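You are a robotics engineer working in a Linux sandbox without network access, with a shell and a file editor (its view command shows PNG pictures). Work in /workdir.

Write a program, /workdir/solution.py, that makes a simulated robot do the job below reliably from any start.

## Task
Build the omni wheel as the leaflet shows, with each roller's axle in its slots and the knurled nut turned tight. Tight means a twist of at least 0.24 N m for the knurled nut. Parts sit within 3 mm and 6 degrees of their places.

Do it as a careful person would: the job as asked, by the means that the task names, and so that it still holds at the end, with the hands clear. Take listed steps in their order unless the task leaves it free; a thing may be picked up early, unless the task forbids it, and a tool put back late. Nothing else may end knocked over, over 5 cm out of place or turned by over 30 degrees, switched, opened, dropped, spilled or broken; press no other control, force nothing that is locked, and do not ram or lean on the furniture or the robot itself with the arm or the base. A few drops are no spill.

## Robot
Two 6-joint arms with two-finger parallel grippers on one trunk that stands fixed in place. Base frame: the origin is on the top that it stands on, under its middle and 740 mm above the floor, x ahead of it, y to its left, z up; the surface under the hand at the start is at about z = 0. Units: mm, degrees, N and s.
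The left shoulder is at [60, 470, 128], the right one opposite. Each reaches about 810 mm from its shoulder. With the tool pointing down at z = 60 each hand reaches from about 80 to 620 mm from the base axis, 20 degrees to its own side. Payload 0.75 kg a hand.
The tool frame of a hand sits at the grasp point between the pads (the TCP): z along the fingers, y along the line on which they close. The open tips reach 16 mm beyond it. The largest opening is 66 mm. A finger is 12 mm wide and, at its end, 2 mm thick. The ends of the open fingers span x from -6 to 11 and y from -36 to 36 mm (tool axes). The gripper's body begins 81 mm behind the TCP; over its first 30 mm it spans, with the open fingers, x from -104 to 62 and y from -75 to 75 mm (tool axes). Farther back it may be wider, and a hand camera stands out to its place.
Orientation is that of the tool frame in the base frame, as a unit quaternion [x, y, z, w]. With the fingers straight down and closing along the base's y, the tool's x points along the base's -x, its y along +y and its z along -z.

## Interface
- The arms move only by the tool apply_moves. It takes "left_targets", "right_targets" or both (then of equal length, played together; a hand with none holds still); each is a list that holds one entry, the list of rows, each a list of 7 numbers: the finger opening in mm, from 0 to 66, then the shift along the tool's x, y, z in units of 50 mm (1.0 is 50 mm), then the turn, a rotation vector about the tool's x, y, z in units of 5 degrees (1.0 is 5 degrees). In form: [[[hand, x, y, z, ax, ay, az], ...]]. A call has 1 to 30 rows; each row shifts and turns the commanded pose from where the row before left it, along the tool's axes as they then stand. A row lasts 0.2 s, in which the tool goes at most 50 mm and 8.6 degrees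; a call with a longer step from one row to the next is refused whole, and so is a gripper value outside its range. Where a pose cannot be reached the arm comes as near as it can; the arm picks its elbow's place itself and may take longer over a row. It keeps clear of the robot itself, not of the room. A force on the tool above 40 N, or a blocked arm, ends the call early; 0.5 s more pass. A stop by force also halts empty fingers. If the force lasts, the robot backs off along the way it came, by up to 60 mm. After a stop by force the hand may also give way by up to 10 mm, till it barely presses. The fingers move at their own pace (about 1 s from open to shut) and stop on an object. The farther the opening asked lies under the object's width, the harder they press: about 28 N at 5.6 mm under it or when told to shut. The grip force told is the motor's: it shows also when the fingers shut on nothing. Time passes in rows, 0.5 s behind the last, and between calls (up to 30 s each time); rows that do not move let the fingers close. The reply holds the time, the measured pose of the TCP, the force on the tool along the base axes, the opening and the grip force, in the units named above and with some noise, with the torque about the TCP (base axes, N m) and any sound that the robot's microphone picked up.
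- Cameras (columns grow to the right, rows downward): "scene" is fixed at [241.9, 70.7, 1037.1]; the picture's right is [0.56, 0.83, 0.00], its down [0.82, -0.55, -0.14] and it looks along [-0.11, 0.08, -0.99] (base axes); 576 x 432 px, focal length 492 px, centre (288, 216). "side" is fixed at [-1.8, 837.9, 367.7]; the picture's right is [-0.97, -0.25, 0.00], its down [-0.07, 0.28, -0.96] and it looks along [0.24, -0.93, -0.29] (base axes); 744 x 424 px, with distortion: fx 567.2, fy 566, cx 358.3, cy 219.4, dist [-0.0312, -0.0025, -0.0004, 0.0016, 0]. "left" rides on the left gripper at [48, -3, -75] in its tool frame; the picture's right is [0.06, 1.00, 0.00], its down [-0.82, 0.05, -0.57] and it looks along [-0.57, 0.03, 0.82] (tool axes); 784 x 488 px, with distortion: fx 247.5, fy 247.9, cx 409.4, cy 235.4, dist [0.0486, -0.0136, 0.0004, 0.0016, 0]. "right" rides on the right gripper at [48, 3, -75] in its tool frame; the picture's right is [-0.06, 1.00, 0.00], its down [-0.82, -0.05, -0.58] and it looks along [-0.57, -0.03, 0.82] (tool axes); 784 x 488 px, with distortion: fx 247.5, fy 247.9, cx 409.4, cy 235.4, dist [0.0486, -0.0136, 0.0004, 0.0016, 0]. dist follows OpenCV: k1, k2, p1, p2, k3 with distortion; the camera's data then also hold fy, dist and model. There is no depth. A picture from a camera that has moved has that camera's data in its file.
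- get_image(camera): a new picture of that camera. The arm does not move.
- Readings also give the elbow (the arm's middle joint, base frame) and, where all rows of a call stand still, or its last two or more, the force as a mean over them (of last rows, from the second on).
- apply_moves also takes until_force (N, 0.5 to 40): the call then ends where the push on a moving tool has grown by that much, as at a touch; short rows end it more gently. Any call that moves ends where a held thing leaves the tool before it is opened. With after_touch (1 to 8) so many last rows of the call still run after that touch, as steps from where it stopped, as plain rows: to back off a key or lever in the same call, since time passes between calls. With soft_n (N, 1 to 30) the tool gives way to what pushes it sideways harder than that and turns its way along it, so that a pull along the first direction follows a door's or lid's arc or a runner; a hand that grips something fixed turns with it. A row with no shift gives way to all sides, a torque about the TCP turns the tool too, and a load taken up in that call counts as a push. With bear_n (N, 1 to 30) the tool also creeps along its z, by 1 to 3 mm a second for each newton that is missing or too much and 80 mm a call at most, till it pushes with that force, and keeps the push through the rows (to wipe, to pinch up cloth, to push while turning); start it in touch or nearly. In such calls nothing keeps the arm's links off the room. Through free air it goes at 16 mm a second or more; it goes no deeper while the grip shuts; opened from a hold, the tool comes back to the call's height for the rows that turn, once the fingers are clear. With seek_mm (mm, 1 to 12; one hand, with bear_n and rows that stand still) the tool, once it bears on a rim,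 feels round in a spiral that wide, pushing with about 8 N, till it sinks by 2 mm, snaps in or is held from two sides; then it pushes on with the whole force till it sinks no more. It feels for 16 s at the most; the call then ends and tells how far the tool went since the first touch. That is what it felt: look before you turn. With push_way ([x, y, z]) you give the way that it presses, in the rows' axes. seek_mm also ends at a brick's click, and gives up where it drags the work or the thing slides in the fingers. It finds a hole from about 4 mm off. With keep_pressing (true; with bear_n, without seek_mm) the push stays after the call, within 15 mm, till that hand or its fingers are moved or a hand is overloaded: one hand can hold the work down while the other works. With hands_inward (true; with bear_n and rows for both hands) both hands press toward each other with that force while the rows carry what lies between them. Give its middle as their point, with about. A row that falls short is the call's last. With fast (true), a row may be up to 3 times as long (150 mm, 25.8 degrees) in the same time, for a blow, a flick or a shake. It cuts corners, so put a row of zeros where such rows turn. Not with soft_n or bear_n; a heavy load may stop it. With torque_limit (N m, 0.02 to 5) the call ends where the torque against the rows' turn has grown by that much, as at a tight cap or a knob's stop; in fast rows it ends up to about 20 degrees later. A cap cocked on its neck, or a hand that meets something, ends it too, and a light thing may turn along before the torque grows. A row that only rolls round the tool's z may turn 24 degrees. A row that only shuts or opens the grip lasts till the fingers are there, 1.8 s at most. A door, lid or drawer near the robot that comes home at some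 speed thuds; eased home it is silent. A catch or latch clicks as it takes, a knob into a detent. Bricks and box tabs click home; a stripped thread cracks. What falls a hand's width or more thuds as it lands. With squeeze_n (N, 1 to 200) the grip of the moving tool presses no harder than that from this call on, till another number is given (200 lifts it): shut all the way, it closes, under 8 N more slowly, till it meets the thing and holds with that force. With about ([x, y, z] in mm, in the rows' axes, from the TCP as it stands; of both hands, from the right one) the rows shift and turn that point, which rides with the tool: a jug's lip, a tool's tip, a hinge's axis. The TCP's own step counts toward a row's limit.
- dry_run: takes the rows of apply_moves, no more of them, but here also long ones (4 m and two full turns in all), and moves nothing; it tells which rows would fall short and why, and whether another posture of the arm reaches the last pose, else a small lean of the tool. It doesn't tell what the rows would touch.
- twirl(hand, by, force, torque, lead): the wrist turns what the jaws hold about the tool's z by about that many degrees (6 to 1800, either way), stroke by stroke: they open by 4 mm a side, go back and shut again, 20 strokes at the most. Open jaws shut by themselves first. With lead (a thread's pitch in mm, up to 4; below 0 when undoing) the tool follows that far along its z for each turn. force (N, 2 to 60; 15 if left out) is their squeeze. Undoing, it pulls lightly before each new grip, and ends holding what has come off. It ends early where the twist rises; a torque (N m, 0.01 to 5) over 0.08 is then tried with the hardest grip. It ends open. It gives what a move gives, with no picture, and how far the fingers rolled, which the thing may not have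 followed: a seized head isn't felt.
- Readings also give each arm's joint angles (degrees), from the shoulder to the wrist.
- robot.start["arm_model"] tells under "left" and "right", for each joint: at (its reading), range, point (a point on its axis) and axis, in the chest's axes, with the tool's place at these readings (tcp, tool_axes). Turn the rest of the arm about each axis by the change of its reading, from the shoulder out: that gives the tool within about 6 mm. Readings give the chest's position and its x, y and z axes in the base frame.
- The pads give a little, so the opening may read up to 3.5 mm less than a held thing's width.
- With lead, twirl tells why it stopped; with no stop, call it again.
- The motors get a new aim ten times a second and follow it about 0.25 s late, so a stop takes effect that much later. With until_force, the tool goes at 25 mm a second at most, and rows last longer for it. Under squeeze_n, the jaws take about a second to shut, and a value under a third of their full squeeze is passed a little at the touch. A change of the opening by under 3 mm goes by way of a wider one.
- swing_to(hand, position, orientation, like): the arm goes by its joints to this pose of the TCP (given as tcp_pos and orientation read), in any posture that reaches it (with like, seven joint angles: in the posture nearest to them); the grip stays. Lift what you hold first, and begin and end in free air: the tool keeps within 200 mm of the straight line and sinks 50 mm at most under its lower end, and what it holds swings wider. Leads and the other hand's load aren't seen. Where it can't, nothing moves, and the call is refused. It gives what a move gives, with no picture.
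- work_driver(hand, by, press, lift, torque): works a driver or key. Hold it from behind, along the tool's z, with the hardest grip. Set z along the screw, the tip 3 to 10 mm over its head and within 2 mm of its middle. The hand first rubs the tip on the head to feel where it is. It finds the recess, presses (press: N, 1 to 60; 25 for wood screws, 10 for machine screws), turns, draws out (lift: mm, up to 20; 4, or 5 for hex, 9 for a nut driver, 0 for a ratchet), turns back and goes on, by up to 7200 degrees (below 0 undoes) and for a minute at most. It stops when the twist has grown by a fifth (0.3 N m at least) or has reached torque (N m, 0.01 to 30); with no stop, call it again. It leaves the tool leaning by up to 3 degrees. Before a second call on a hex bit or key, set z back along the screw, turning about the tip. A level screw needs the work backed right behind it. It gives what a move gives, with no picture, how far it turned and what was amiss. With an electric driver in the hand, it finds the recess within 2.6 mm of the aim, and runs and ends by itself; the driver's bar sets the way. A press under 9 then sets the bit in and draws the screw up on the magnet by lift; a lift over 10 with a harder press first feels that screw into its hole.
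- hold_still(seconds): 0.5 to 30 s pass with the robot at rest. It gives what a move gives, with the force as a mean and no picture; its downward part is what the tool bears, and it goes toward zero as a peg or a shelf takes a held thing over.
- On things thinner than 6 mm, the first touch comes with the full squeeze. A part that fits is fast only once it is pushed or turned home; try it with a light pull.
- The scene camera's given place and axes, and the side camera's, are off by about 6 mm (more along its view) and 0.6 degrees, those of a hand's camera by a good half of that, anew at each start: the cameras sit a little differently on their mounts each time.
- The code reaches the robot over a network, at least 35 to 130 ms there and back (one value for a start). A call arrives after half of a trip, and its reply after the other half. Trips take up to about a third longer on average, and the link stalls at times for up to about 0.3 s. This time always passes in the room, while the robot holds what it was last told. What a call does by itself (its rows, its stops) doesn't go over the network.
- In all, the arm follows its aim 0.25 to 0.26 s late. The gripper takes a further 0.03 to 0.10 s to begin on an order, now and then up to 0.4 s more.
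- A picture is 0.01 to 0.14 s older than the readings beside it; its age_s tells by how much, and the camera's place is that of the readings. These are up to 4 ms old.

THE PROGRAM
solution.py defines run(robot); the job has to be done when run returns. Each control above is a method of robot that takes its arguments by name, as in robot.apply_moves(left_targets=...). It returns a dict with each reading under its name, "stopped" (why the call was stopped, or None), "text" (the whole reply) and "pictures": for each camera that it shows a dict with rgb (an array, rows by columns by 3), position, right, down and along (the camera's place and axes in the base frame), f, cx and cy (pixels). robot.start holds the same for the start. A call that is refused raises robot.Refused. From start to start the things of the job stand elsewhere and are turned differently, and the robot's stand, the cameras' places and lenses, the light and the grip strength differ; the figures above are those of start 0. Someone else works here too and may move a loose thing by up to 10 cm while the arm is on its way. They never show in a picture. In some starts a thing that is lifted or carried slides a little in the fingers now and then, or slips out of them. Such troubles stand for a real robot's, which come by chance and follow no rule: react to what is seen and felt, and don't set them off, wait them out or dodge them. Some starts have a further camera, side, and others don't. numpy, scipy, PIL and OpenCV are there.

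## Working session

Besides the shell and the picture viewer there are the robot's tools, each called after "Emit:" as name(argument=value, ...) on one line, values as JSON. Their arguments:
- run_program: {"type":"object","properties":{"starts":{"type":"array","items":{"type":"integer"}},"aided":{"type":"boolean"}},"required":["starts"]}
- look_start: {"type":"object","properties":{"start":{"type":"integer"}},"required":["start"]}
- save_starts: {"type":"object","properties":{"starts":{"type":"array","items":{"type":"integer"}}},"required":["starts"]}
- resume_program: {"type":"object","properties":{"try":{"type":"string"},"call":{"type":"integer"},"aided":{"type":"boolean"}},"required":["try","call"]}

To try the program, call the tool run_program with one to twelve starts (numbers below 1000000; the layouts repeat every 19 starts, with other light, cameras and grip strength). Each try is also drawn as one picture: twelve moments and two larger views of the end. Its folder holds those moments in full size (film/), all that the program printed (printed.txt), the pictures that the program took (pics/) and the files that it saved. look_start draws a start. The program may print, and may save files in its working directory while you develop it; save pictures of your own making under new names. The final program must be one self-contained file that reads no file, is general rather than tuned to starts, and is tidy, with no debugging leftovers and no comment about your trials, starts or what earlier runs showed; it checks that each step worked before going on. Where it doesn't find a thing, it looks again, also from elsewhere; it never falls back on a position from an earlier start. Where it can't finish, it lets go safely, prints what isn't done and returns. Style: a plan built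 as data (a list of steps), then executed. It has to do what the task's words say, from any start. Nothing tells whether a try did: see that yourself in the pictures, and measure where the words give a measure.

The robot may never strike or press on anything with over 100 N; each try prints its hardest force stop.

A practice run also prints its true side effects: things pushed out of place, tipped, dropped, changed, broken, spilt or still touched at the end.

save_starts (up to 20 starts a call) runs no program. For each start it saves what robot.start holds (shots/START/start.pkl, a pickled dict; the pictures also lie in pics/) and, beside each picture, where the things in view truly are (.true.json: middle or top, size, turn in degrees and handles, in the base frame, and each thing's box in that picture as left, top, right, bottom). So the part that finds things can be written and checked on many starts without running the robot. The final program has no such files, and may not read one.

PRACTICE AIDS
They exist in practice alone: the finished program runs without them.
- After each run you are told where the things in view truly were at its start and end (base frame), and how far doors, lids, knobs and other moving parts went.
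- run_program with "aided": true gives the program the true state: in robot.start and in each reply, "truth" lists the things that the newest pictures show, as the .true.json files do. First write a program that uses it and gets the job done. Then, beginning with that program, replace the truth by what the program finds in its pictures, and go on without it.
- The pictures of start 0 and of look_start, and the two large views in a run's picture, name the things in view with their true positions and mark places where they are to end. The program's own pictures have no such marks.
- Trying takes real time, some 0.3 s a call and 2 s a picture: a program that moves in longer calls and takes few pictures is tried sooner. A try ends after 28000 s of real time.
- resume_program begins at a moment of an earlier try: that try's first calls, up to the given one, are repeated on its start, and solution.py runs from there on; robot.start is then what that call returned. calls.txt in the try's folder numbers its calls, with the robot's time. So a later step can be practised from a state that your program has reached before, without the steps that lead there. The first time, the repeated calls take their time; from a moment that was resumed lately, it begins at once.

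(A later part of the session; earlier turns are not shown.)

```bash
cd /workdir; cat src/a_geometry.py src/d_room.py
```

```text
"""Builds the omni wheel of the leaflet: lower hub, six rollers, upper hub, knurled nut.

The arms' readings are some millimetres and degrees off, so every part is placed by sight:
shape models are fitted to the hand cameras' pictures, which gives each part's pose relative
to the fingers.  Lengths are in mm, angles in degrees, poses are 4 x 4 matrices.
"""
import itertools
import math
from collections import Counter, namedtuple
from contextlib import contextmanager, suppress

import cv2
import numpy as np
from scipy.optimize import least_squares
from scipy.spatial.transform import Rotation

# ---------------------------------------------------------------------------- poses

UP = np.array([0.0, 0.0, 1.0])
DOWN = np.diag([-1.0, 1.0, -1.0])


def rx(deg):
    c, s = math.cos(math.radians(deg)), math.sin(math.radians(deg))
    return np.array([[1, 0, 0], [0, c, -s], [0, s, c]])


def ry(deg):
    c, s = math.cos(math.radians(deg)), math.sin(math.radians(deg))
    return np.array([[c, 0, s], [0, 1, 0], [-s, 0, c]])


def rz(deg):
    c, s = math.cos(math.radians(deg)), math.sin(math.radians(deg))
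    return np.array([[c, -s, 0], [s, c, 0], [0, 0, 1]])


def pose(turn=None, place=(0, 0, 0)):
    T = np.eye(4)
    if turn is not None:
        T[:3, :3] = turn
    T[:3, 3] = place
    return T


def shift(x=0.0, y=0.0, z=0.0):
    return pose(None, (x, y, z))


def inv(T):
    return pose(T[:3, :3].T, -T[:3, :3].T @ T[:3, 3])


def carry(T, points):
    return np.asarray(points) @ T[:3, :3].T + T[:3, 3]


def from_six(v):
    """Pose from a shift and a rotation vector."""
    return pose(Rotation.from_rotvec(v[3:6], degrees=True).as_matrix(), v[:3])


def to_six(T):
    return np.r_[T[:3, 3], Rotation.from_matrix(T[:3, :3]).as_rotvec(degrees=True)]


def norm(v):
    return float(np.linalg.norm(v))


def wrap(deg, period=360.0):
    return (deg + period / 2) % period - period / 2


def heading(T):
    return math.degrees(math.atan2(T[1, 0], T[0, 0]))


def tilt(T):
    return math.degrees(math.acos(min(1.0, abs(T[2, 2]))))


def flat(T, z=0.0):
    """The pose laid level at height z."""
    return pose(rz(heading(T)), (T[0, 3], T[1, 3], z))


def at_height(eye, point, z):
    """Where the line of sight to a point passes this height."""
    return eye + (point - eye) * (z - eye[2]) / (point[2] - eye[2])


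def apart(A, B):
    """Distance between two poses as seen from above."""
    return norm(A[:2, 3] - B[:2, 3])


def turn_between(A, B):
    return norm(to_six(inv(A) @ B)[3:])


def ramp(values, low, high):
    return np.clip((values - low) / (high - low), 0, 1).astype(np.float32)


# ---------------------------------------------------------------------------- kinematics

SIGN = {"left": -1.0, "right": 1.0}
UPPER_ARM, ELBOW_CRANK = math.hypot(60, 300), math.degrees(math.atan2(60, 300))
FOREARM, HAND, FOOT = 300.0, 199.8, 112.0
JOINT_LOW = np.array([-165.0, -33.0, 40.0, -70.0, 14.0, -160.0])
JOINT_HIGH = np.array([165.0, 66.0, 171.0, 70.0, 120.0, 160.0])


def shoulder(side):
    return np.array([60.0, -470.0 * SIGN[side], 128.0])


def forward(side, q):
    """Tool pose for six joint angles."""
    s = SIGN[side]
    swing = rz(s * q[0])
    elbow = shoulder(side) + swing @ ry(q[1] + ELBOW_CRANK)[:, 2] * UPPER_ARM
    fore = swing @ ry(q[1] + q[2])
    turn = fore @ rz(s * q[3]) @ ry(q[4]) @ rz(s * q[5])
    return pose(turn, elbow + fore[:, 2] * FOREARM + turn[:, 2] * HAND)


def inverse(side, T):
    """Joint angles (elbow up) for a tool pose; beyond reach the arm comes out stretched."""
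    s = SIGN[side]
    w = T[:3, 3] - T[:3, 2] * HAND - shoulder(side)
    swing = math.degrees(math.atan2(w[1], w[0]))
    c = float(np.clip((w @ w - UPPER_ARM ** 2 - FOREARM ** 2) / (2 * UPPER_ARM * FOREARM), -1, 1))
    bend = math.acos(c)
    lean = math.atan2(math.hypot(w[0], w[1]), w[2]) - math.atan2(FOREARM * math.sin(bend), UPPER_ARM + FOREARM * c)
    lift, elbow = math.degrees(lean) - ELBOW_CRANK, math.degrees(bend) + ELBOW_CRANK
    M = (rz(swing) @ ry(lift + elbow)).T @ T[:3, :3]
    wrist = np.degrees([s * math.atan2(M[1, 2], M[0, 2]), math.acos(np.clip(M[2, 2], -1, 1)),
                        s * math.atan2(M[2, 1], -M[2, 0])])
    return np.r_[s * swing, lift, elbow, wrist]


def elbow_room(q):
    """How far the upper arm, which leans back when the hand is drawn in, stays within the robot's footprint."""
    swing, lift = np.radians(q[:2])
    return FOOT - (20 - 300 * math.sin(lift)) * math.sin(swing) - 48 * abs(math.cos(swing))


def leeway(side, T):
    """How far a pose lies within the joints' working range and the elbow's room."""
    q = inverse(side, T)
    return min((q - JOINT_LOW).min(), (JOINT_HIGH - q).min(), elbow_room(q))


def reaches(side, T, spare=0.0):
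    return leeway(side, T) > spare


def to_polar(side, T):
    """A pose as swing and radius about the shoulder, height, two leans and the hand's roll."""
    x, y = T[:2, 3] - shoulder(side)[:2]
    swing = math.degrees(math.atan2(y, x))
    turn = Rotation.from_matrix((rz(swing) @ DOWN).T @ T[:3, :3]).as_euler("XYZ", degrees=True)
    return np.r_[swing, math.hypot(x, y), T[2, 3], turn]


def from_polar(side, polar):
    swing, radius, z, a, b, roll = polar
    place = shoulder(side) * [1, 1, 0] + rz(swing) @ [radius, 0, z]
    return pose(rz(swing) @ DOWN @ rx(a) @ ry(b) @ rz(roll), place)


# ---------------------------------------------------------------------------- keeping clear

def balls(points, radius):
    """Obstacles are heaps of balls: rows of x, y, z and radius."""
    return np.c_[np.reshape(points, (-1, 3)), np.full(np.size(points) // 3, radius)]


def rod(start, end, radius):
    return balls(np.linspace(start, end, math.ceil(1.5 * norm(np.subtract(end, start)) / radius) + 1), radius)


def drum(middle, radius, top, ball):
    xy = circle(radius - ball, math.ceil(6 * radius / ball)) + middle
    return balls([ring(xy, z) for z in np.arange(top - ball, -ball, -1.3 * ball)], ball)


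def slab(corners, top, ball):
    cell = ball / 2
    half = int(np.abs(corners).max() / cell) + 3
    inside = cv2.erode(filled(corners, half, cell), disc(5))[::2, ::2] > 0
    return balls(floor_grid((0, 0), (half + 0.5) * cell, top - ball, cell)[::2, ::2][inside], ball)


def placed(heap, T):
    return np.c_[carry(T, heap[:, :3]), heap[:, 3]]


def arm_base(side):
    x, y, _ = shoulder(side)
    return np.vstack([drum((x, y), 108, 11, 6), drum((x, y), 76, 86, 14), drum((x, y), 54, 184, 16),
                      placed(slab(oblong(66, 60), 56, 16), shift(x - 132, y))])


ROBOT_BALLS = np.vstack([drum((0, 0), 56, 54, 10), drum((0, 0), 51, 70, 10), drum((0, 0), 39, 108, 12),
                         rod((0, 0, 105), (-96, 0, 400), 24), arm_base("left"), arm_base("right")])
# Walls may stand right beside the robot's feet.
WALL_BALLS = balls([(0, side * (shoulder("left")[1] + FOOT + 1e5), 0) for side in (1, -1)], 1e5)
LEAFLET_BALLS = placed(balls([(u, v, -8) for u in np.linspace(-204, 204, 18)
                              for v in np.linspace(5, 292, 13)], 20), SHEET)
HOLDER_BALLS = np.vstack([slab(PLATE, PLATE_TOP, 4)] + [
    heap for y in (-51, -12.5, 12.5, 51)
    for heap in (rod((-49, y, 14), (49, y, 14), 3.2), balls([(x, y, 18) for x in (-49, -38, -5.5, 5.5, 38, 49)], 3.6))])

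# A finger by sections along the tool's z (lowest x, highest x, thickness), and the boxes of the hand's body.
FINGER = {-68: (-36, 26, 44), -36: (-36, 22, 44), -20: (-15, 15.2, 17.3), TIP: (-2, 8, 1.7)}
HAND_BOXES = [((-34, 27), (0, 80), (-100, -66)), ((20, 63), (0, 16), (-88, -62)),
              ((-112, -25), (0, 26), (-138, -86)), ((-37, 37), (0, 37), (-245, -100))]
FAR, DRAWN_IN = 30.0, 290.0


def clearance(T, opening, obstacles, load=None):
    """Least gap, up to FAR, between obstacles and the hand at the pose T, with the kind of part that it holds."""
    x, y, z = carry(inv(T), obstacles[:, :3]).T
    near = (z - obstacles[:, 3] < 45 + FAR) & (np.hypot(x, y) - obstacles[:, 3] < 115 + FAR)
    x, y, z, radius = x[near], np.abs(y[near]), z[near], obstacles[near, 3]

    def beyond(values, span):
        return np.maximum(np.maximum(span[0] - values, values - span[1]), 0) ** 2

    low, high, thick = (np.interp(z, list(FINGER), column) for column in zip(*FINGER.values()))
    boxes = HAND_BOXES + [((low, high), (opening / 2, opening / 2 + thick), (min(FINGER), TIP))]
    squares = [beyond(x, box[0]) + beyond(y, box[1]) + beyond(z, box[2]) for box in boxes]
    if load:
        squares.append(beyond(np.hypot(x, y), (0, load.bulk[0])) + beyond(z, (0, load.bulk[1])))
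    return float(np.min(np.sqrt(np.min(squares, 0)) - radius, initial=FAR))


def lowest_tip(T, opening):
    return carry(T, [(x, y * (opening / 2 + 1.7), TIP) for x in (-2, 8) for y in (-1, 1)])[:, 2].min()


def drawn_in(swing):
    """The least radius at which the elbow stays within the robot's footprint."""
    return min(210 + 2 * abs(swing), DRAWN_IN)


def leg(side, start, end):
    """Poses, one to a row, between two polar poses; it starts and ends gently."""
    change = np.abs(end - start)
    way = math.hypot(math.radians(change[0]) * max(start[1], end[1]), norm(change[1:3]))
    turn = math.hypot(abs(end[0] - start[0] - end[5] + start[5]), norm(change[3:5]))
    count = math.ceil(max(way / 42, turn / 7.8, change[0] / 8))
    steps = np.r_[0.4, np.ones(count), 0.6, 0.25]
    return [from_polar(side, start + (end - start) * part) for part in np.cumsum(steps) / steps.sum()]


def route(side, start, goal, gap):
    """Legs from start to goal that keep clear: directly, or else higher up and nearer the shoulder."""
    a, b = to_polar(side, start), to_polar(side, goal)
    wanted = min(14.0, gap(start) - 1.5, gap(goal) - 1.5)
    nearest, spare = max(drawn_in(a[0]), drawn_in(b[0])), min(-6.0, leeway(side, start) - 2)

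    def via(polar, radius, z):
        return np.r_[polar[0], np.clip(polar[1], nearest, radius), z, 0, 0, polar[5]]

    def out(polar):
        return np.r_[polar[0], max(polar[1], nearest), polar[2:]]

    ways = [[a, b]] + [[a, c, via(a, radius, z), via(b, radius, z), d, b]
                       for c, d in ((a, b), (out(a), b), (a, out(b)), (out(a), out(b)))
                       for z in (max(a[2], b[2]), max(a[2], b[2], 210)) for radius in (440, 360, DRAWN_IN)]
    best = (-np.inf, None)
    for way in ways:
        legs = [leg(side, p, q) for p, q in zip(way, way[1:]) if np.abs(q - p).max() > 0.5]
        least = min((gap(T) if reaches(side, T, spare) else -FAR for poses in legs for T in poses), default=FAR)
        if least >= wanted:
            return legs
        best = max(best, (least, legs), key=lambda entry: entry[0])
    if best[0] < min(wanted, 0) - 2:
        raise Setback("there is no clear way for the %s hand" % side)
    return best[1]


# ---------------------------------------------------------------------------- the parts and how they can be held

Hold = namedtuple("Hold", "cost tool opening width")
LEANS = {0: 0, 15: 4, -15: 4, 30: 5, -30: 5}
ANY_TURN = dict.fromkeys(range(0, 360, 15), 0)
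PLAIN = 3.0
HOVER, STEEPEST = 68.0, 41.0


class Kind:
    """A kind of part.

    rest: height of its origin on the table; bulk: its radius and depth in the hand; floor: how low over its
    underside the fingertips may come; play: how it may move in the fingers, along and about its own axes.
    """

    def __init__(self, name, shape, heap, rest=0.0, bulk=None, floor=0.0, play=None, holds=()):
        self.name, self.shape, self.balls, self.rest, self.bulk = name, shape, heap, rest, bulk
        self.floor, self.play, self.holds = floor, play, sorted(holds, key=lambda hold: hold.cost)


class Part:
    """A thing on the table and where it was last seen."""

    def __init__(self, kind, T):
        self.kind, self.pose = kind, T


def holds(middle, width, turns, openings, depths, places, leans=LEANS, roll=0):
    """Tool poses in a part's frame; each choice is a table of values and what they cost.

    A hold that costs less than PLAIN is one from which the part can be built in directly.
    """
    return [Hold(turns[turn] + leans[lean] + openings[opening] + depths[depth] + places[place],
                 pose(rz(turn) @ DOWN @ ry(lean) @ rz(roll), (0, 0, middle)) @ shift(*place, depth - TIP),
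                 opening, width)
            for turn, lean, opening, depth, place in itertools.product(turns, leans, openings, depths, places)]


ROLLER_BALLS = np.vstack([balls([(x, 0, 0) for x in (-4, 0, 4)], 11.5), rod((-20, 0, 0), (20, 0, 0), 2.2),
                          placed(balls([ring(circle(7.2, 12), z) for z in (-12, -8, 8, 12)], 3.2), ALONG_X)])
A_ROLLER = Kind("roller", ROLLER, ROLLER_BALLS, ROLLER_RADIUS, (25, 21), 2, (3, 0.5, 3, 0.01, 5, 2),
                holds(0, 23, {0: 0, 180: 0, 15: 2, -15: 2, 165: 2, 195: 2}, {37: 0, 31: 0.6, 27: 1.6}, {8: 0, 4: 1.2},
                      {(-3, 0): 0, (-3, 1): 0.4, (-3, -1): 0.4, (-7.5, 0): 3, (1.5, 0): 3})
                + holds(0, 44, {90: 4, 270: 4}, {56: 0, 50: 1}, {6.5: 0, 4: 1}, {(-3, 0): 0})
                + holds(0, 35.7, dict.fromkeys((57, 123, 237, 303), 4), {46: 0, 42: 1}, {6.5: 0, 4: 1}, {(-3, 0): 0}))
A_LOWER_HUB = Kind("lower hub", with_rollers(LOWER_HUB, range(6)),
                   np.vstack([slab(star(GAP), 15, 3), balls((0, 0, 10), 14), rod((0, 0, 24), (0, 0, 40), 6.5)]),
                   0.0, (64, 42), 24, (3, 3, 2, 3, 3, 6), holds(36, 12, ANY_TURN, {32: 0}, {10: 0}, {(-2.5, 0): 0}))
AN_UPPER_HUB = Kind("upper hub", UPPER_HUB, np.vstack([slab(star(GAP), 8.5, 3), slab(circle(BOSS_RADIUS), 19.5, 5)]),
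                    0.0, (64, 27), 9.5, (3, 3, 2, 3, 3, 3),
                    holds(14, 44, ANY_TURN, {60: 0}, {3.5: 0, 1.5: 2}, {(-2.5, 0): 0}))
A_NUT = Kind("nut", NUT, drum((0, 0), NUT_RADIUS, NUT_HEIGHT, 6), 0.0, (18, 20), 2, (3, 3, 2, 0.3, 0.3, 0.01),
             holds(7.5, 34, ANY_TURN, {50: 0, 42: 1}, {4.5: 0, 2: 2}, {(-0.5, 0): 0})
             + holds(7.5, 34, ANY_TURN, {50: 0, 42: 1}, {4.5: 0, 2.8: 1}, {(-3, 0): 0},
                     dict.fromkeys((50, -50, 70, -70, 90, -90, 140, -140), 6))
             + holds(7.5, NUT_HEIGHT, ANY_TURN, {32: 0, 24: 1}, {-2: 0, -7: 1}, {(-3, 0): 0}, {90: 7, -90: 7}, 90))
A_HOLDER = Kind("holder", HOLDER, HOLDER_BALLS)
NUT_TURNED_OVER = pose(rx(180), NUT_HEIGHT * UP)


def lying(kind, T, eye, holder):
    """A part's pose as seen from the eye, with its distance corrected by what it lies on."""
    z = T[2, 3]
    if kind is A_ROLLER and holder is not None and (np.abs((inv(holder) @ T)[:2, 3]) < PLATE.max(0)).all():
        turn, rest = T[:3, :3], max(z + 1.5, ROLLER_RADIUS + PLATE_TOP)
    elif z < kind.rest or z < kind.rest + 3.5 and tilt(T) < 6:
        turn, rest = rz(heading(T)), kind.rest
    else:
        return T
    return pose(turn, at_height(eye, T[:3, 3], rest))
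```

Emit:
run_program(starts=[400,401,402,403,404,405,406,407,408,409,410,411], aided=false)

```text
start 400: the program ran to its end; ended at 833 s after 529 calls; force stops 0; side effects: none; picture: runs/041_start400/film.png
truly, at the start (base frame, mm): lower hub middle [203.0, -40.0, 23.0], turned -103.0 degrees; roller middle [91.0, -19.0, 12.0], turned -121.0 degrees; roller middle [281.0, 262.0, 19.0], turned 75.0 degrees; roller middle [216.0, 101.0, 12.0], turned 55.0 degrees; roller middle [397.0, 234.0, 12.0], turned 166.0 degrees; roller middle [98.0, 221.0, 12.0], turned 19.0 degrees; roller middle [384.0, 286.0, 12.0], turned 176.0 degrees; upper hub middle [138.0, -259.0, 10.0], turned 74.0 degrees; knurled nut middle [259.0, -351.0, 8.0], turned 108.0 degrees; leaflet middle [491.0, -48.0, 133.0], turned -91.0 degrees; roller holder middle [255.0, 230.0, 10.0], turned -90.0 degrees; parts bin middle [540.0, 500.0, 63.0], turned -90.0 degrees
truly, at the end (base frame, mm): lower hub middle [191.0, -76.0, 23.0], turned -173.0 degrees; roller middle [139.0, -83.0, 13.0], turned 97.0 degrees; roller middle [212.0, -28.0, 13.0], turned -23.0 degrees; roller middle [243.0, -69.0, 13.0], turned 97.0 degrees; roller middle [160.0, -33.0, 13.0], turned 37.0 degrees; roller middle [223.0, -117.0, 13.0], turned -143.0 degrees; roller middle [171.0, -123.0, 13.0], turned -23.0 degrees; upper hub middle [191.0, -76.0, 26.0], turned -53.0 degrees; knurled nut middle [191.0, -76.0, 43.0], turned 127.0 degrees; roller holder middle [258.0, 233.0, 10.0], turned -93.0 degrees; parts bin middle [540.0, 500.0, 63.0], turned -90.0 degrees; tape measure middle [590.0, -440.0, 33.0], turned -65.0 degrees
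The wheel is built and its nut is tight.

start 401: the program ran to its end; ended at 774 s after 484 calls; force stops 0; side effects: none; picture: runs/041_start401/film.png
truly, at the start (base frame, mm): lower hub middle [347.0, -62.0, 23.0], turned 108.0 degrees; roller middle [446.0, 269.0, 12.0], turned 28.0 degrees; roller middle [306.0, 107.0, 12.0], turned -14.0 degrees; roller middle [130.0, 34.0, 12.0], turned 57.0 degrees; roller middle [154.0, 261.0, 12.0], turned -12.0 degrees; roller middle [228.0, -30.0, 12.0], turned 167.0 degrees; roller middle [433.0, 109.0, 12.0], turned -15.0 degrees; upper hub middle [82.0, -176.0, 10.0], turned 75.0 degrees; knurled nut middle [347.0, -226.0, 8.0], turned -155.0 degrees; leaflet middle [580.0, -25.0, 133.0], turned -87.0 degrees; roller holder middle [305.0, 230.0, 10.0], turned -90.0 degrees
truly, at the end (base frame, mm): lower hub middle [338.0, -75.0, 23.0], turned 48.0 degrees; roller middle [323.0, -26.0, 13.0], turned 18.0 degrees; roller middle [373.0, -36.0, 13.0], turned -42.0 degrees; roller middle [355.0, -125.0, 13.0], turned 18.0 degrees; roller middle [288.0, -64.0, 13.0], turned 78.0 degrees; roller middle [304.0, -114.0, 13.0], turned 138.0 degrees; roller middle [389.0, -86.0, 13.0], turned 78.0 degrees; upper hub middle [338.0, -75.0, 26.0], turned -72.0 degrees; knurled nut middle [338.0, -75.0, 43.0], turned -151.0 degrees; roller holder middle [305.0, 230.0, 10.0], turned -90.0 degrees; parts bin middle [590.0, 500.0, 63.0], turned -90.0 degrees; tape measure middle [640.0, -440.0, 33.0], turned -65.0 degrees
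The wheel is built and its nut is tight.

start 402: the program ran to its end; ended at 730 s after 540 calls; force stops 0; side effects: none; picture: runs/041_start402/film.png
truly, at the start (base frame, mm): lower hub middle [150.0, 16.0, 23.0], turned -85.0 degrees; roller middle [99.0, 146.0, 12.0], turned -163.0 degrees; roller middle [18.0, 307.0, 12.0], turned -164.0 degrees; roller middle [-51.0, 155.0, 12.0], turned 124.0 degrees; roller middle [253.0, 66.0, 12.0], turned -75.0 degrees; roller middle [266.0, 215.0, 12.0], turned 15.0 degrees; roller middle [240.0, 334.0, 12.0], turned -118.0 degrees; upper hub middle [190.0, -189.0, 10.0], turned -36.0 degrees; knurled nut middle [16.0, -125.0, 8.0], turned -103.0 degrees; tape measure middle [490.0, -440.0, 33.0], turned -65.0 degrees; roller holder middle [155.0, 230.0, 10.0], turned -90.0 degrees; parts bin middle [440.0, 500.0, 63.0], turned -90.0 degrees; leaflet middle [430.0, 2.0, 133.0], turned -88.0 degrees
truly, at the end (base frame, mm): lower hub middle [150.0, 20.0, 23.0], turned -128.0 degrees; roller middle [98.0, 28.0, 13.0], turned -98.0 degrees; roller middle [118.0, -21.0, 13.0], turned -38.0 degrees; roller middle [130.0, 68.0, 13.0], turned -158.0 degrees; roller middle [182.0, 61.0, 13.0], turned -38.0 degrees; roller middle [201.0, 13.0, 13.0], turned 82.0 degrees; roller middle [169.0, -28.0, 13.0], turned -158.0 degrees; upper hub middle [150.0, 20.0, 26.0], turned -8.0 degrees; knurled nut middle [150.0, 20.0, 43.0], turned 88.0 degrees; parts bin middle [440.0, 500.0, 63.0], turned -90.0 degrees; tape measure middle [490.0, -440.0, 33.0], turned -65.0 degrees; roller holder middle [155.0, 230.0, 10.0], turned -90.0 degrees
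The wheel is built and its nut is tight.

start 403: the program ran to its end; ended at 762 s after 468 calls; force stops 0; side effects: none; picture: runs/041_start403/film.png
truly, at the start (base frame, mm): lower hub middle [323.0, 8.0, 23.0], turned 22.0 degrees; roller middle [93.0, 150.0, 12.0], turned 86.0 degrees; roller middle [336.0, 121.0, 12.0], turned -11.0 degrees; roller middle [191.0, 48.0, 12.0], turned 12.0 degrees; roller middle [345.0, 355.0, 12.0], turned 32.0 degrees; roller middle [203.0, 359.0, 12.0], turned -53.0 degrees; roller middle [424.0, 210.0, 12.0], turned -71.0 degrees; upper hub middle [311.0, -191.0, 10.0], turned -37.0 degrees; knurled nut middle [313.0, -312.0, 8.0], turned 82.0 degrees; roller holder middle [305.0, 230.0, 10.0], turned -90.0 degrees; leaflet middle [587.0, 17.0, 133.0], turned -85.0 degrees
truly, at the end (base frame, mm): lower hub middle [307.0, -14.0, 23.0], turned -4.0 degrees; roller middle [359.0, -17.0, 13.0], turned 86.0 degrees; roller middle [336.0, 29.0, 13.0], turned -34.0 degrees; roller middle [331.0, -61.0, 13.0], turned 27.0 degrees; roller middle [285.0, 32.0, 13.0], turned -154.0 degrees; roller middle [279.0, -58.0, 13.0], turned 147.0 degrees; roller middle [256.0, -11.0, 13.0], turned 86.0 degrees; upper hub middle [307.0, -14.0, 26.0], turned -124.0 degrees; knurled nut middle [307.0, -14.0, 43.0], turned 148.0 degrees; roller holder middle [305.0, 230.0, 10.0], turned -90.0 degrees; parts bin middle [590.0, 500.0, 63.0], turned -90.0 degrees; tape measure middle [640.0, -440.0, 33.0], turned -65.0 degrees
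The wheel is built and its nut is tight.

start 404: the program ran to its end; ended at 862 s after 523 calls; force stops 0; side effects: none; picture: runs/041_start404/film.png
truly, at the start (base frame, mm): lower hub middle [266.0, -76.0, 23.0], turned -110.0 degrees; roller middle [95.0, -93.0, 12.0], turned -102.0 degrees; roller middle [375.0, 11.0, 12.0], turned -82.0 degrees; roller middle [108.0, 141.0, 12.0], turned -29.0 degrees; roller middle [360.0, -287.0, 12.0], turned 176.0 degrees; roller middle [401.0, 263.0, 12.0], turned 57.0 degrees; roller middle [332.0, 238.0, 12.0], turned -156.0 degrees; upper hub middle [210.0, -348.0, 10.0], turned -13.0 degrees; knurled nut middle [388.0, -88.0, 8.0], turned -138.0 degrees; roller holder middle [305.0, 130.0, 10.0], turned -90.0 degrees; leaflet middle [569.0, -66.0, 133.0], turned -94.0 degrees; parts bin middle [590.0, 400.0, 63.0], turned -90.0 degrees
truly, at the end (base frame, mm): lower hub middle [264.0, -85.0, 23.0], turned -134.0 degrees; roller middle [228.0, -122.0, 13.0], turned 136.0 degrees; roller middle [300.0, -48.0, 13.0], turned -44.0 degrees; roller middle [251.0, -35.0, 13.0], turned -164.0 degrees; roller middle [279.0, -135.0, 13.0], turned -164.0 degrees; roller middle [214.0, -72.0, 13.0], turned 76.0 degrees; roller middle [314.0, -98.0, 13.0], turned -104.0 degrees; upper hub middle [264.0, -85.0, 26.0], turned -74.0 degrees; knurled nut middle [264.0, -85.0, 43.0], turned -145.0 degrees; parts bin middle [590.0, 400.0, 63.0], turned -90.0 degrees; roller holder middle [305.0, 130.0, 10.0], turned -90.0 degrees; tape measure middle [640.0, -540.0, 33.0], turned -65.0 degrees
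Setback (start the nut): the nut is not to be seen in the fingers
The wheel is built and its nut is tight.

start 405: the program ran to its end; ended at 720 s after 457 calls; force stops 0; side effects: none; picture: runs/041_start405/film.png
truly, at the start (base frame, mm): lower hub middle [209.0, 72.0, 23.0], turned -5.0 degrees; roller middle [65.0, 237.0, 12.0], turned -176.0 degrees; roller middle [296.0, 183.0, 12.0], turned 156.0 degrees; roller middle [229.0, 392.0, 11.0], turned 151.0 degrees; roller middle [88.0, 153.0, 12.0], turned -30.0 degrees; roller middle [371.0, 217.0, 12.0], turned 130.0 degrees; roller middle [431.0, 243.0, 12.0], turned -101.0 degrees; upper hub middle [213.0, -140.0, 10.0], turned -61.0 degrees; knurled nut middle [287.0, -357.0, 8.0], turned 1.0 degrees; leaflet middle [525.0, -48.0, 133.0], turned -80.0 degrees; roller holder middle [255.0, 280.0, 10.0], turned -90.0 degrees; tape measure middle [590.0, -390.0, 33.0], turned -65.0 degrees
truly, at the end (base frame, mm): lower hub middle [204.0, 99.0, 23.0], turned -49.0 degrees; roller middle [170.0, 138.0, 13.0], turned -138.0 degrees; roller middle [256.0, 110.0, 13.0], turned 102.0 degrees; roller middle [188.0, 49.0, 13.0], turned -19.0 degrees; roller middle [221.0, 149.0, 13.0], turned 162.0 degrees; roller middle [239.0, 60.0, 13.0], turned 42.0 degrees; roller middle [153.0, 88.0, 13.0], turned -79.0 degrees; upper hub middle [204.0, 99.0, 26.0], turned 11.0 degrees; knurled nut middle [204.0, 99.0, 43.0], turned -135.0 degrees; roller holder middle [255.0, 280.0, 10.0], turned -90.0 degrees; parts bin middle [540.0, 550.0, 63.0], turned -90.0 degrees; tape measure middle [590.0, -390.0, 33.0], turned -65.0 degrees
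The wheel is built and its nut is tight.

start 406: the program ran to its end; ended at 721 s after 442 calls; force stops 0; side effects: none; picture: runs/041_start406/film.png
truly, at the start (base frame, mm): lower hub middle [334.0, 14.0, 23.0], turned -90.0 degrees; roller middle [421.0, 121.0, 12.0], turned 95.0 degrees; roller middle [161.0, 31.0, 12.0], turned -75.0 degrees; roller middle [444.0, 264.0, 12.0], turned -62.0 degrees; roller middle [104.0, 210.0, 12.0], turned -49.0 degrees; roller middle [232.0, 36.0, 12.0], turned 55.0 degrees; roller middle [311.0, 372.0, 12.0], turned 151.0 degrees; upper hub middle [381.0, -200.0, 10.0], turned -175.0 degrees; knurled nut middle [224.0, -337.0, 8.0], turned -48.0 degrees; roller holder middle [305.0, 230.0, 10.0], turned -90.0 degrees; leaflet middle [582.0, -14.0, 133.0], turned -90.0 degrees; parts bin middle [590.0, 500.0, 63.0], turned -90.0 degrees
truly, at the end (base frame, mm): lower hub middle [324.0, 39.0, 23.0], turned -120.0 degrees; roller middle [349.0, 85.0, 13.0], turned 150.0 degrees; roller middle [299.0, -6.0, 13.0], turned 150.0 degrees; roller middle [376.0, 39.0, 13.0], turned -90.0 degrees; roller middle [298.0, 84.0, 13.0], turned -150.0 degrees; roller middle [350.0, -6.0, 13.0], turned 30.0 degrees; roller middle [272.0, 39.0, 13.0], turned 90.0 degrees; upper hub middle [325.0, 40.0, 26.0], turned -120.0 degrees; knurled nut middle [324.0, 39.0, 43.0], turned -83.0 degrees; roller holder middle [305.0, 230.0, 10.0], turned -90.0 degrees; parts bin middle [590.0, 500.0, 63.0], turned -90.0 degrees; tape measure middle [640.0, -440.0, 33.0], turned -65.0 degrees
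Setback (start the nut): the nut is not where it was
The wheel is built and its nut is tight.

start 407: the program ran to its end; ended at 855 s after 566 calls; force stops 0; side effects: none; picture: runs/041_start407/film.png
truly, at the start (base frame, mm): lower hub middle [243.0, -58.0, 23.0], turned 2.0 degrees; roller middle [80.0, -20.0, 12.0], turned -94.0 degrees; roller middle [356.0, 270.0, 12.0], turned -165.0 degrees; roller middle [227.0, 263.0, 12.0], turned -81.0 degrees; roller middle [313.0, 199.0, 12.0], turned 46.0 degrees; roller middle [44.0, 226.0, 19.0], turned -121.0 degrees; roller middle [214.0, 174.0, 12.0], turned -43.0 degrees; upper hub middle [240.0, -260.0, 10.0], turned 63.0 degrees; knurled nut middle [108.0, -346.0, 8.0], turned 128.0 degrees; leaflet middle [463.0, -65.0, 133.0], turned -88.0 degrees; roller holder middle [91.0, 197.0, 10.0], turned -86.0 degrees; parts bin middle [490.0, 450.0, 63.0], turned -90.0 degrees
truly, at the end (base frame, mm): lower hub middle [235.0, -68.0, 23.0], turned -58.0 degrees; roller middle [184.0, -70.0, 13.0], turned -88.0 degrees; roller middle [263.0, -112.0, 13.0], turned -149.0 degrees; roller middle [208.0, -24.0, 13.0], turned -148.0 degrees; roller middle [259.0, -22.0, 13.0], turned 152.0 degrees; roller middle [211.0, -114.0, 13.0], turned -28.0 degrees; roller middle [288.0, -66.0, 13.0], turned -88.0 degrees; upper hub middle [235.0, -68.0, 26.0], turned -58.0 degrees; knurled nut middle [235.0, -68.0, 43.0], turned 62.0 degrees; parts bin middle [490.0, 450.0, 63.0], turned -90.0 degrees; tape measure middle [540.0, -490.0, 33.0], turned -65.0 degrees; roller holder middle [73.0, 199.0, 10.0], turned -86.0 degrees
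The wheel is built and its nut is tight.

start 408: the program ran to its end; ended at 753 s after 529 calls; force stops 0; side effects: none; picture: runs/041_start408/film.png
truly, at the start (base frame, mm): lower hub middle [217.0, 71.0, 23.0], turned -102.0 degrees; roller middle [-4.0, 223.0, 12.0], turned 138.0 degrees; roller middle [390.0, 346.0, 12.0], turned 121.0 degrees; roller middle [313.0, 175.0, 12.0], turned 171.0 degrees; roller middle [94.0, 203.0, 12.0], turned 49.0 degrees; roller middle [348.0, 122.0, 12.0], turned 160.0 degrees; roller middle [79.0, 112.0, 12.0], turned -103.0 degrees; upper hub middle [201.0, -198.0, 10.0], turned 3.0 degrees; knurled nut middle [390.0, -135.0, 8.0], turned -124.0 degrees; leaflet middle [550.0, 78.0, 133.0], turned -94.0 degrees; roller holder middle [255.0, 280.0, 10.0], turned -90.0 degrees; parts bin middle [540.0, 550.0, 63.0], turned -90.0 degrees
truly, at the end (base frame, mm): lower hub middle [205.0, 82.0, 23.0], turned -173.0 degrees; roller middle [184.0, 34.0, 13.0], turned 157.0 degrees; roller middle [173.0, 124.0, 13.0], turned 37.0 degrees; roller middle [236.0, 40.0, 13.0], turned 37.0 degrees; roller middle [225.0, 130.0, 13.0], turned -23.0 degrees; roller middle [257.0, 88.0, 13.0], turned 97.0 degrees; roller middle [153.0, 75.0, 13.0], turned -84.0 degrees; upper hub middle [205.0, 82.0, 26.0], turned -174.0 degrees; knurled nut middle [205.0, 82.0, 43.0], turned 79.0 degrees; roller holder middle [255.0, 280.0, 10.0], turned -90.0 degrees; parts bin middle [540.0, 550.0, 63.0], turned -90.0 degrees; tape measure middle [590.0, -390.0, 33.0], turned -65.0 degrees
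Setback (start the nut): no nut is within reach
The wheel is built and its nut is tight.

start 409: the program ran to its end; ended at 829 s after 510 calls; force stops 0; side effects: none; picture: runs/041_start409/film.png
truly, at the start (base frame, mm): lower hub middle [194.0, -27.0, 23.0], turned -135.0 degrees; roller middle [389.0, 184.0, 12.0], turned 121.0 degrees; roller middle [248.0, 285.0, 12.0], turned -162.0 degrees; roller middle [204.0, 148.0, 17.0], turned 32.0 degrees; roller middle [48.0, 234.0, 12.0], turned -38.0 degrees; roller middle [422.0, 251.0, 12.0], turned 26.0 degrees; roller middle [130.0, 143.0, 12.0], turned 96.0 degrees; upper hub middle [253.0, -263.0, 10.0], turned -141.0 degrees; knurled nut middle [55.0, -168.0, 8.0], turned 67.0 degrees; tape measure middle [590.0, -490.0, 33.0], turned -65.0 degrees; roller holder middle [255.0, 180.0, 10.0], turned -90.0 degrees; leaflet middle [501.0, -128.0, 133.0], turned -81.0 degrees; parts bin middle [540.0, 450.0, 63.0], turned -90.0 degrees
truly, at the end (base frame, mm): lower hub middle [192.0, -43.0, 23.0], turned 177.0 degrees; roller middle [165.0, -87.0, 13.0], turned 147.0 degrees; roller middle [216.0, -89.0, 13.0], turned 27.0 degrees; roller middle [140.0, -41.0, 13.0], turned 87.0 degrees; roller middle [220.0, 1.0, 13.0], turned -33.0 degrees; roller middle [168.0, 3.0, 13.0], turned 27.0 degrees; roller middle [244.0, -46.0, 13.0], turned 87.0 degrees; upper hub middle [192.0, -43.0, 26.0], turned 117.0 degrees; knurled nut middle [192.0, -43.0, 43.0], turned 27.0 degrees; parts bin middle [540.0, 450.0, 63.0], turned -90.0 degrees; roller holder middle [255.0, 180.0, 10.0], turned -90.0 degrees; tape measure middle [590.0, -490.0, 33.0], turned -65.0 degrees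; leaflet middle [501.0, -128.0, 133.0], turned -81.0 degrees
Setback (start the nut): the nut is not where it was
The wheel is built and its nut is tight.

start 410: the program ran to its end; ended at 813 s after 531 calls; force stops 0; side effects: none; picture: runs/041_start410/film.png
truly, at the start (base frame, mm): lower hub middle [303.0, 5.0, 23.0], turned -115.0 degrees; roller middle [276.0, 316.0, 12.0], turned -142.0 degrees; roller middle [86.0, -30.0, 12.0], turned 122.0 degrees; roller middle [455.0, 247.0, 12.0], turned 14.0 degrees; roller middle [71.0, 274.0, 12.0], turned 168.0 degrees; roller middle [177.0, 70.0, 12.0], turned -98.0 degrees; roller middle [388.0, 155.0, 12.0], turned -9.0 degrees; upper hub middle [275.0, -174.0, 10.0], turned 98.0 degrees; knurled nut middle [185.0, -373.0, 8.0], turned -140.0 degrees; roller holder middle [255.0, 180.0, 10.0], turned -90.0 degrees; leaflet middle [531.0, -131.0, 133.0], turned -88.0 degrees; parts bin middle [540.0, 450.0, 63.0], turned -90.0 degrees
truly, at the end (base frame, mm): lower hub middle [296.0, 10.0, 23.0], turned -127.0 degrees; roller middle [276.0, 58.0, 13.0], turned -157.0 degrees; roller middle [265.0, -32.0, 13.0], turned 143.0 degrees; roller middle [348.0, 4.0, 13.0], turned -97.0 degrees; roller middle [317.0, -38.0, 13.0], turned -156.0 degrees; roller middle [245.0, 16.0, 13.0], turned -97.0 degrees; roller middle [327.0, 52.0, 13.0], turned -37.0 degrees; upper hub middle [297.0, 10.0, 26.0], turned 173.0 degrees; knurled nut middle [296.0, 10.0, 43.0], turned -170.0 degrees; parts bin middle [540.0, 450.0, 63.0], turned -90.0 degrees; roller holder middle [255.0, 180.0, 10.0], turned -90.0 degrees; tape measure middle [590.0, -490.0, 33.0], turned -65.0 degrees
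Setback (lay roller 5 in its slots): the fingers did not close on the roller
The wheel is built and its nut is tight.

start 411: the program ran to its end; ended at 817 s after 517 calls; force stops 0; side effects: none; picture: runs/041_start411/film.png
truly, at the start (base frame, mm): lower hub middle [252.0, 77.0, 23.0], turned -87.0 degrees; roller middle [104.0, 341.0, 12.0], turned 92.0 degrees; roller middle [368.0, 74.0, 12.0], turned -171.0 degrees; roller middle [360.0, 125.0, 12.0], turned -153.0 degrees; roller middle [125.0, 172.0, 12.0], turned -53.0 degrees; roller middle [172.0, 373.0, 12.0], turned -85.0 degrees; roller middle [494.0, 308.0, 12.0], turned 95.0 degrees; upper hub middle [257.0, -146.0, 10.0], turned 158.0 degrees; knurled nut middle [58.0, -265.0, 8.0], turned -12.0 degrees; leaflet middle [537.0, -10.0, 133.0], turned -95.0 degrees; roller holder middle [255.0, 280.0, 10.0], turned -90.0 degrees
truly, at the end (base frame, mm): lower hub middle [224.0, 70.0, 23.0], turned -99.0 degrees; roller middle [175.0, 51.0, 13.0], turned 111.0 degrees; roller middle [232.0, 121.0, 13.0], turned 171.0 degrees; roller middle [272.0, 88.0, 13.0], turned 111.0 degrees; roller middle [183.0, 103.0, 13.0], turned -129.0 degrees; roller middle [215.0, 19.0, 13.0], turned -9.0 degrees; roller middle [264.0, 37.0, 13.0], turned -129.0 degrees; upper hub middle [224.0, 70.0, 26.0], turned 81.0 degrees; knurled nut middle [224.0, 70.0, 43.0], turned -89.0 degrees; roller holder middle [255.0, 280.0, 10.0], turned -90.0 degrees; parts bin middle [540.0, 550.0, 63.0], turned -90.0 degrees; tape measure middle [590.0, -390.0, 33.0], turned -65.0 degrees
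Setback (start the nut): the fingers did not close on the nut
The wheel is built and its nut is tight.
```

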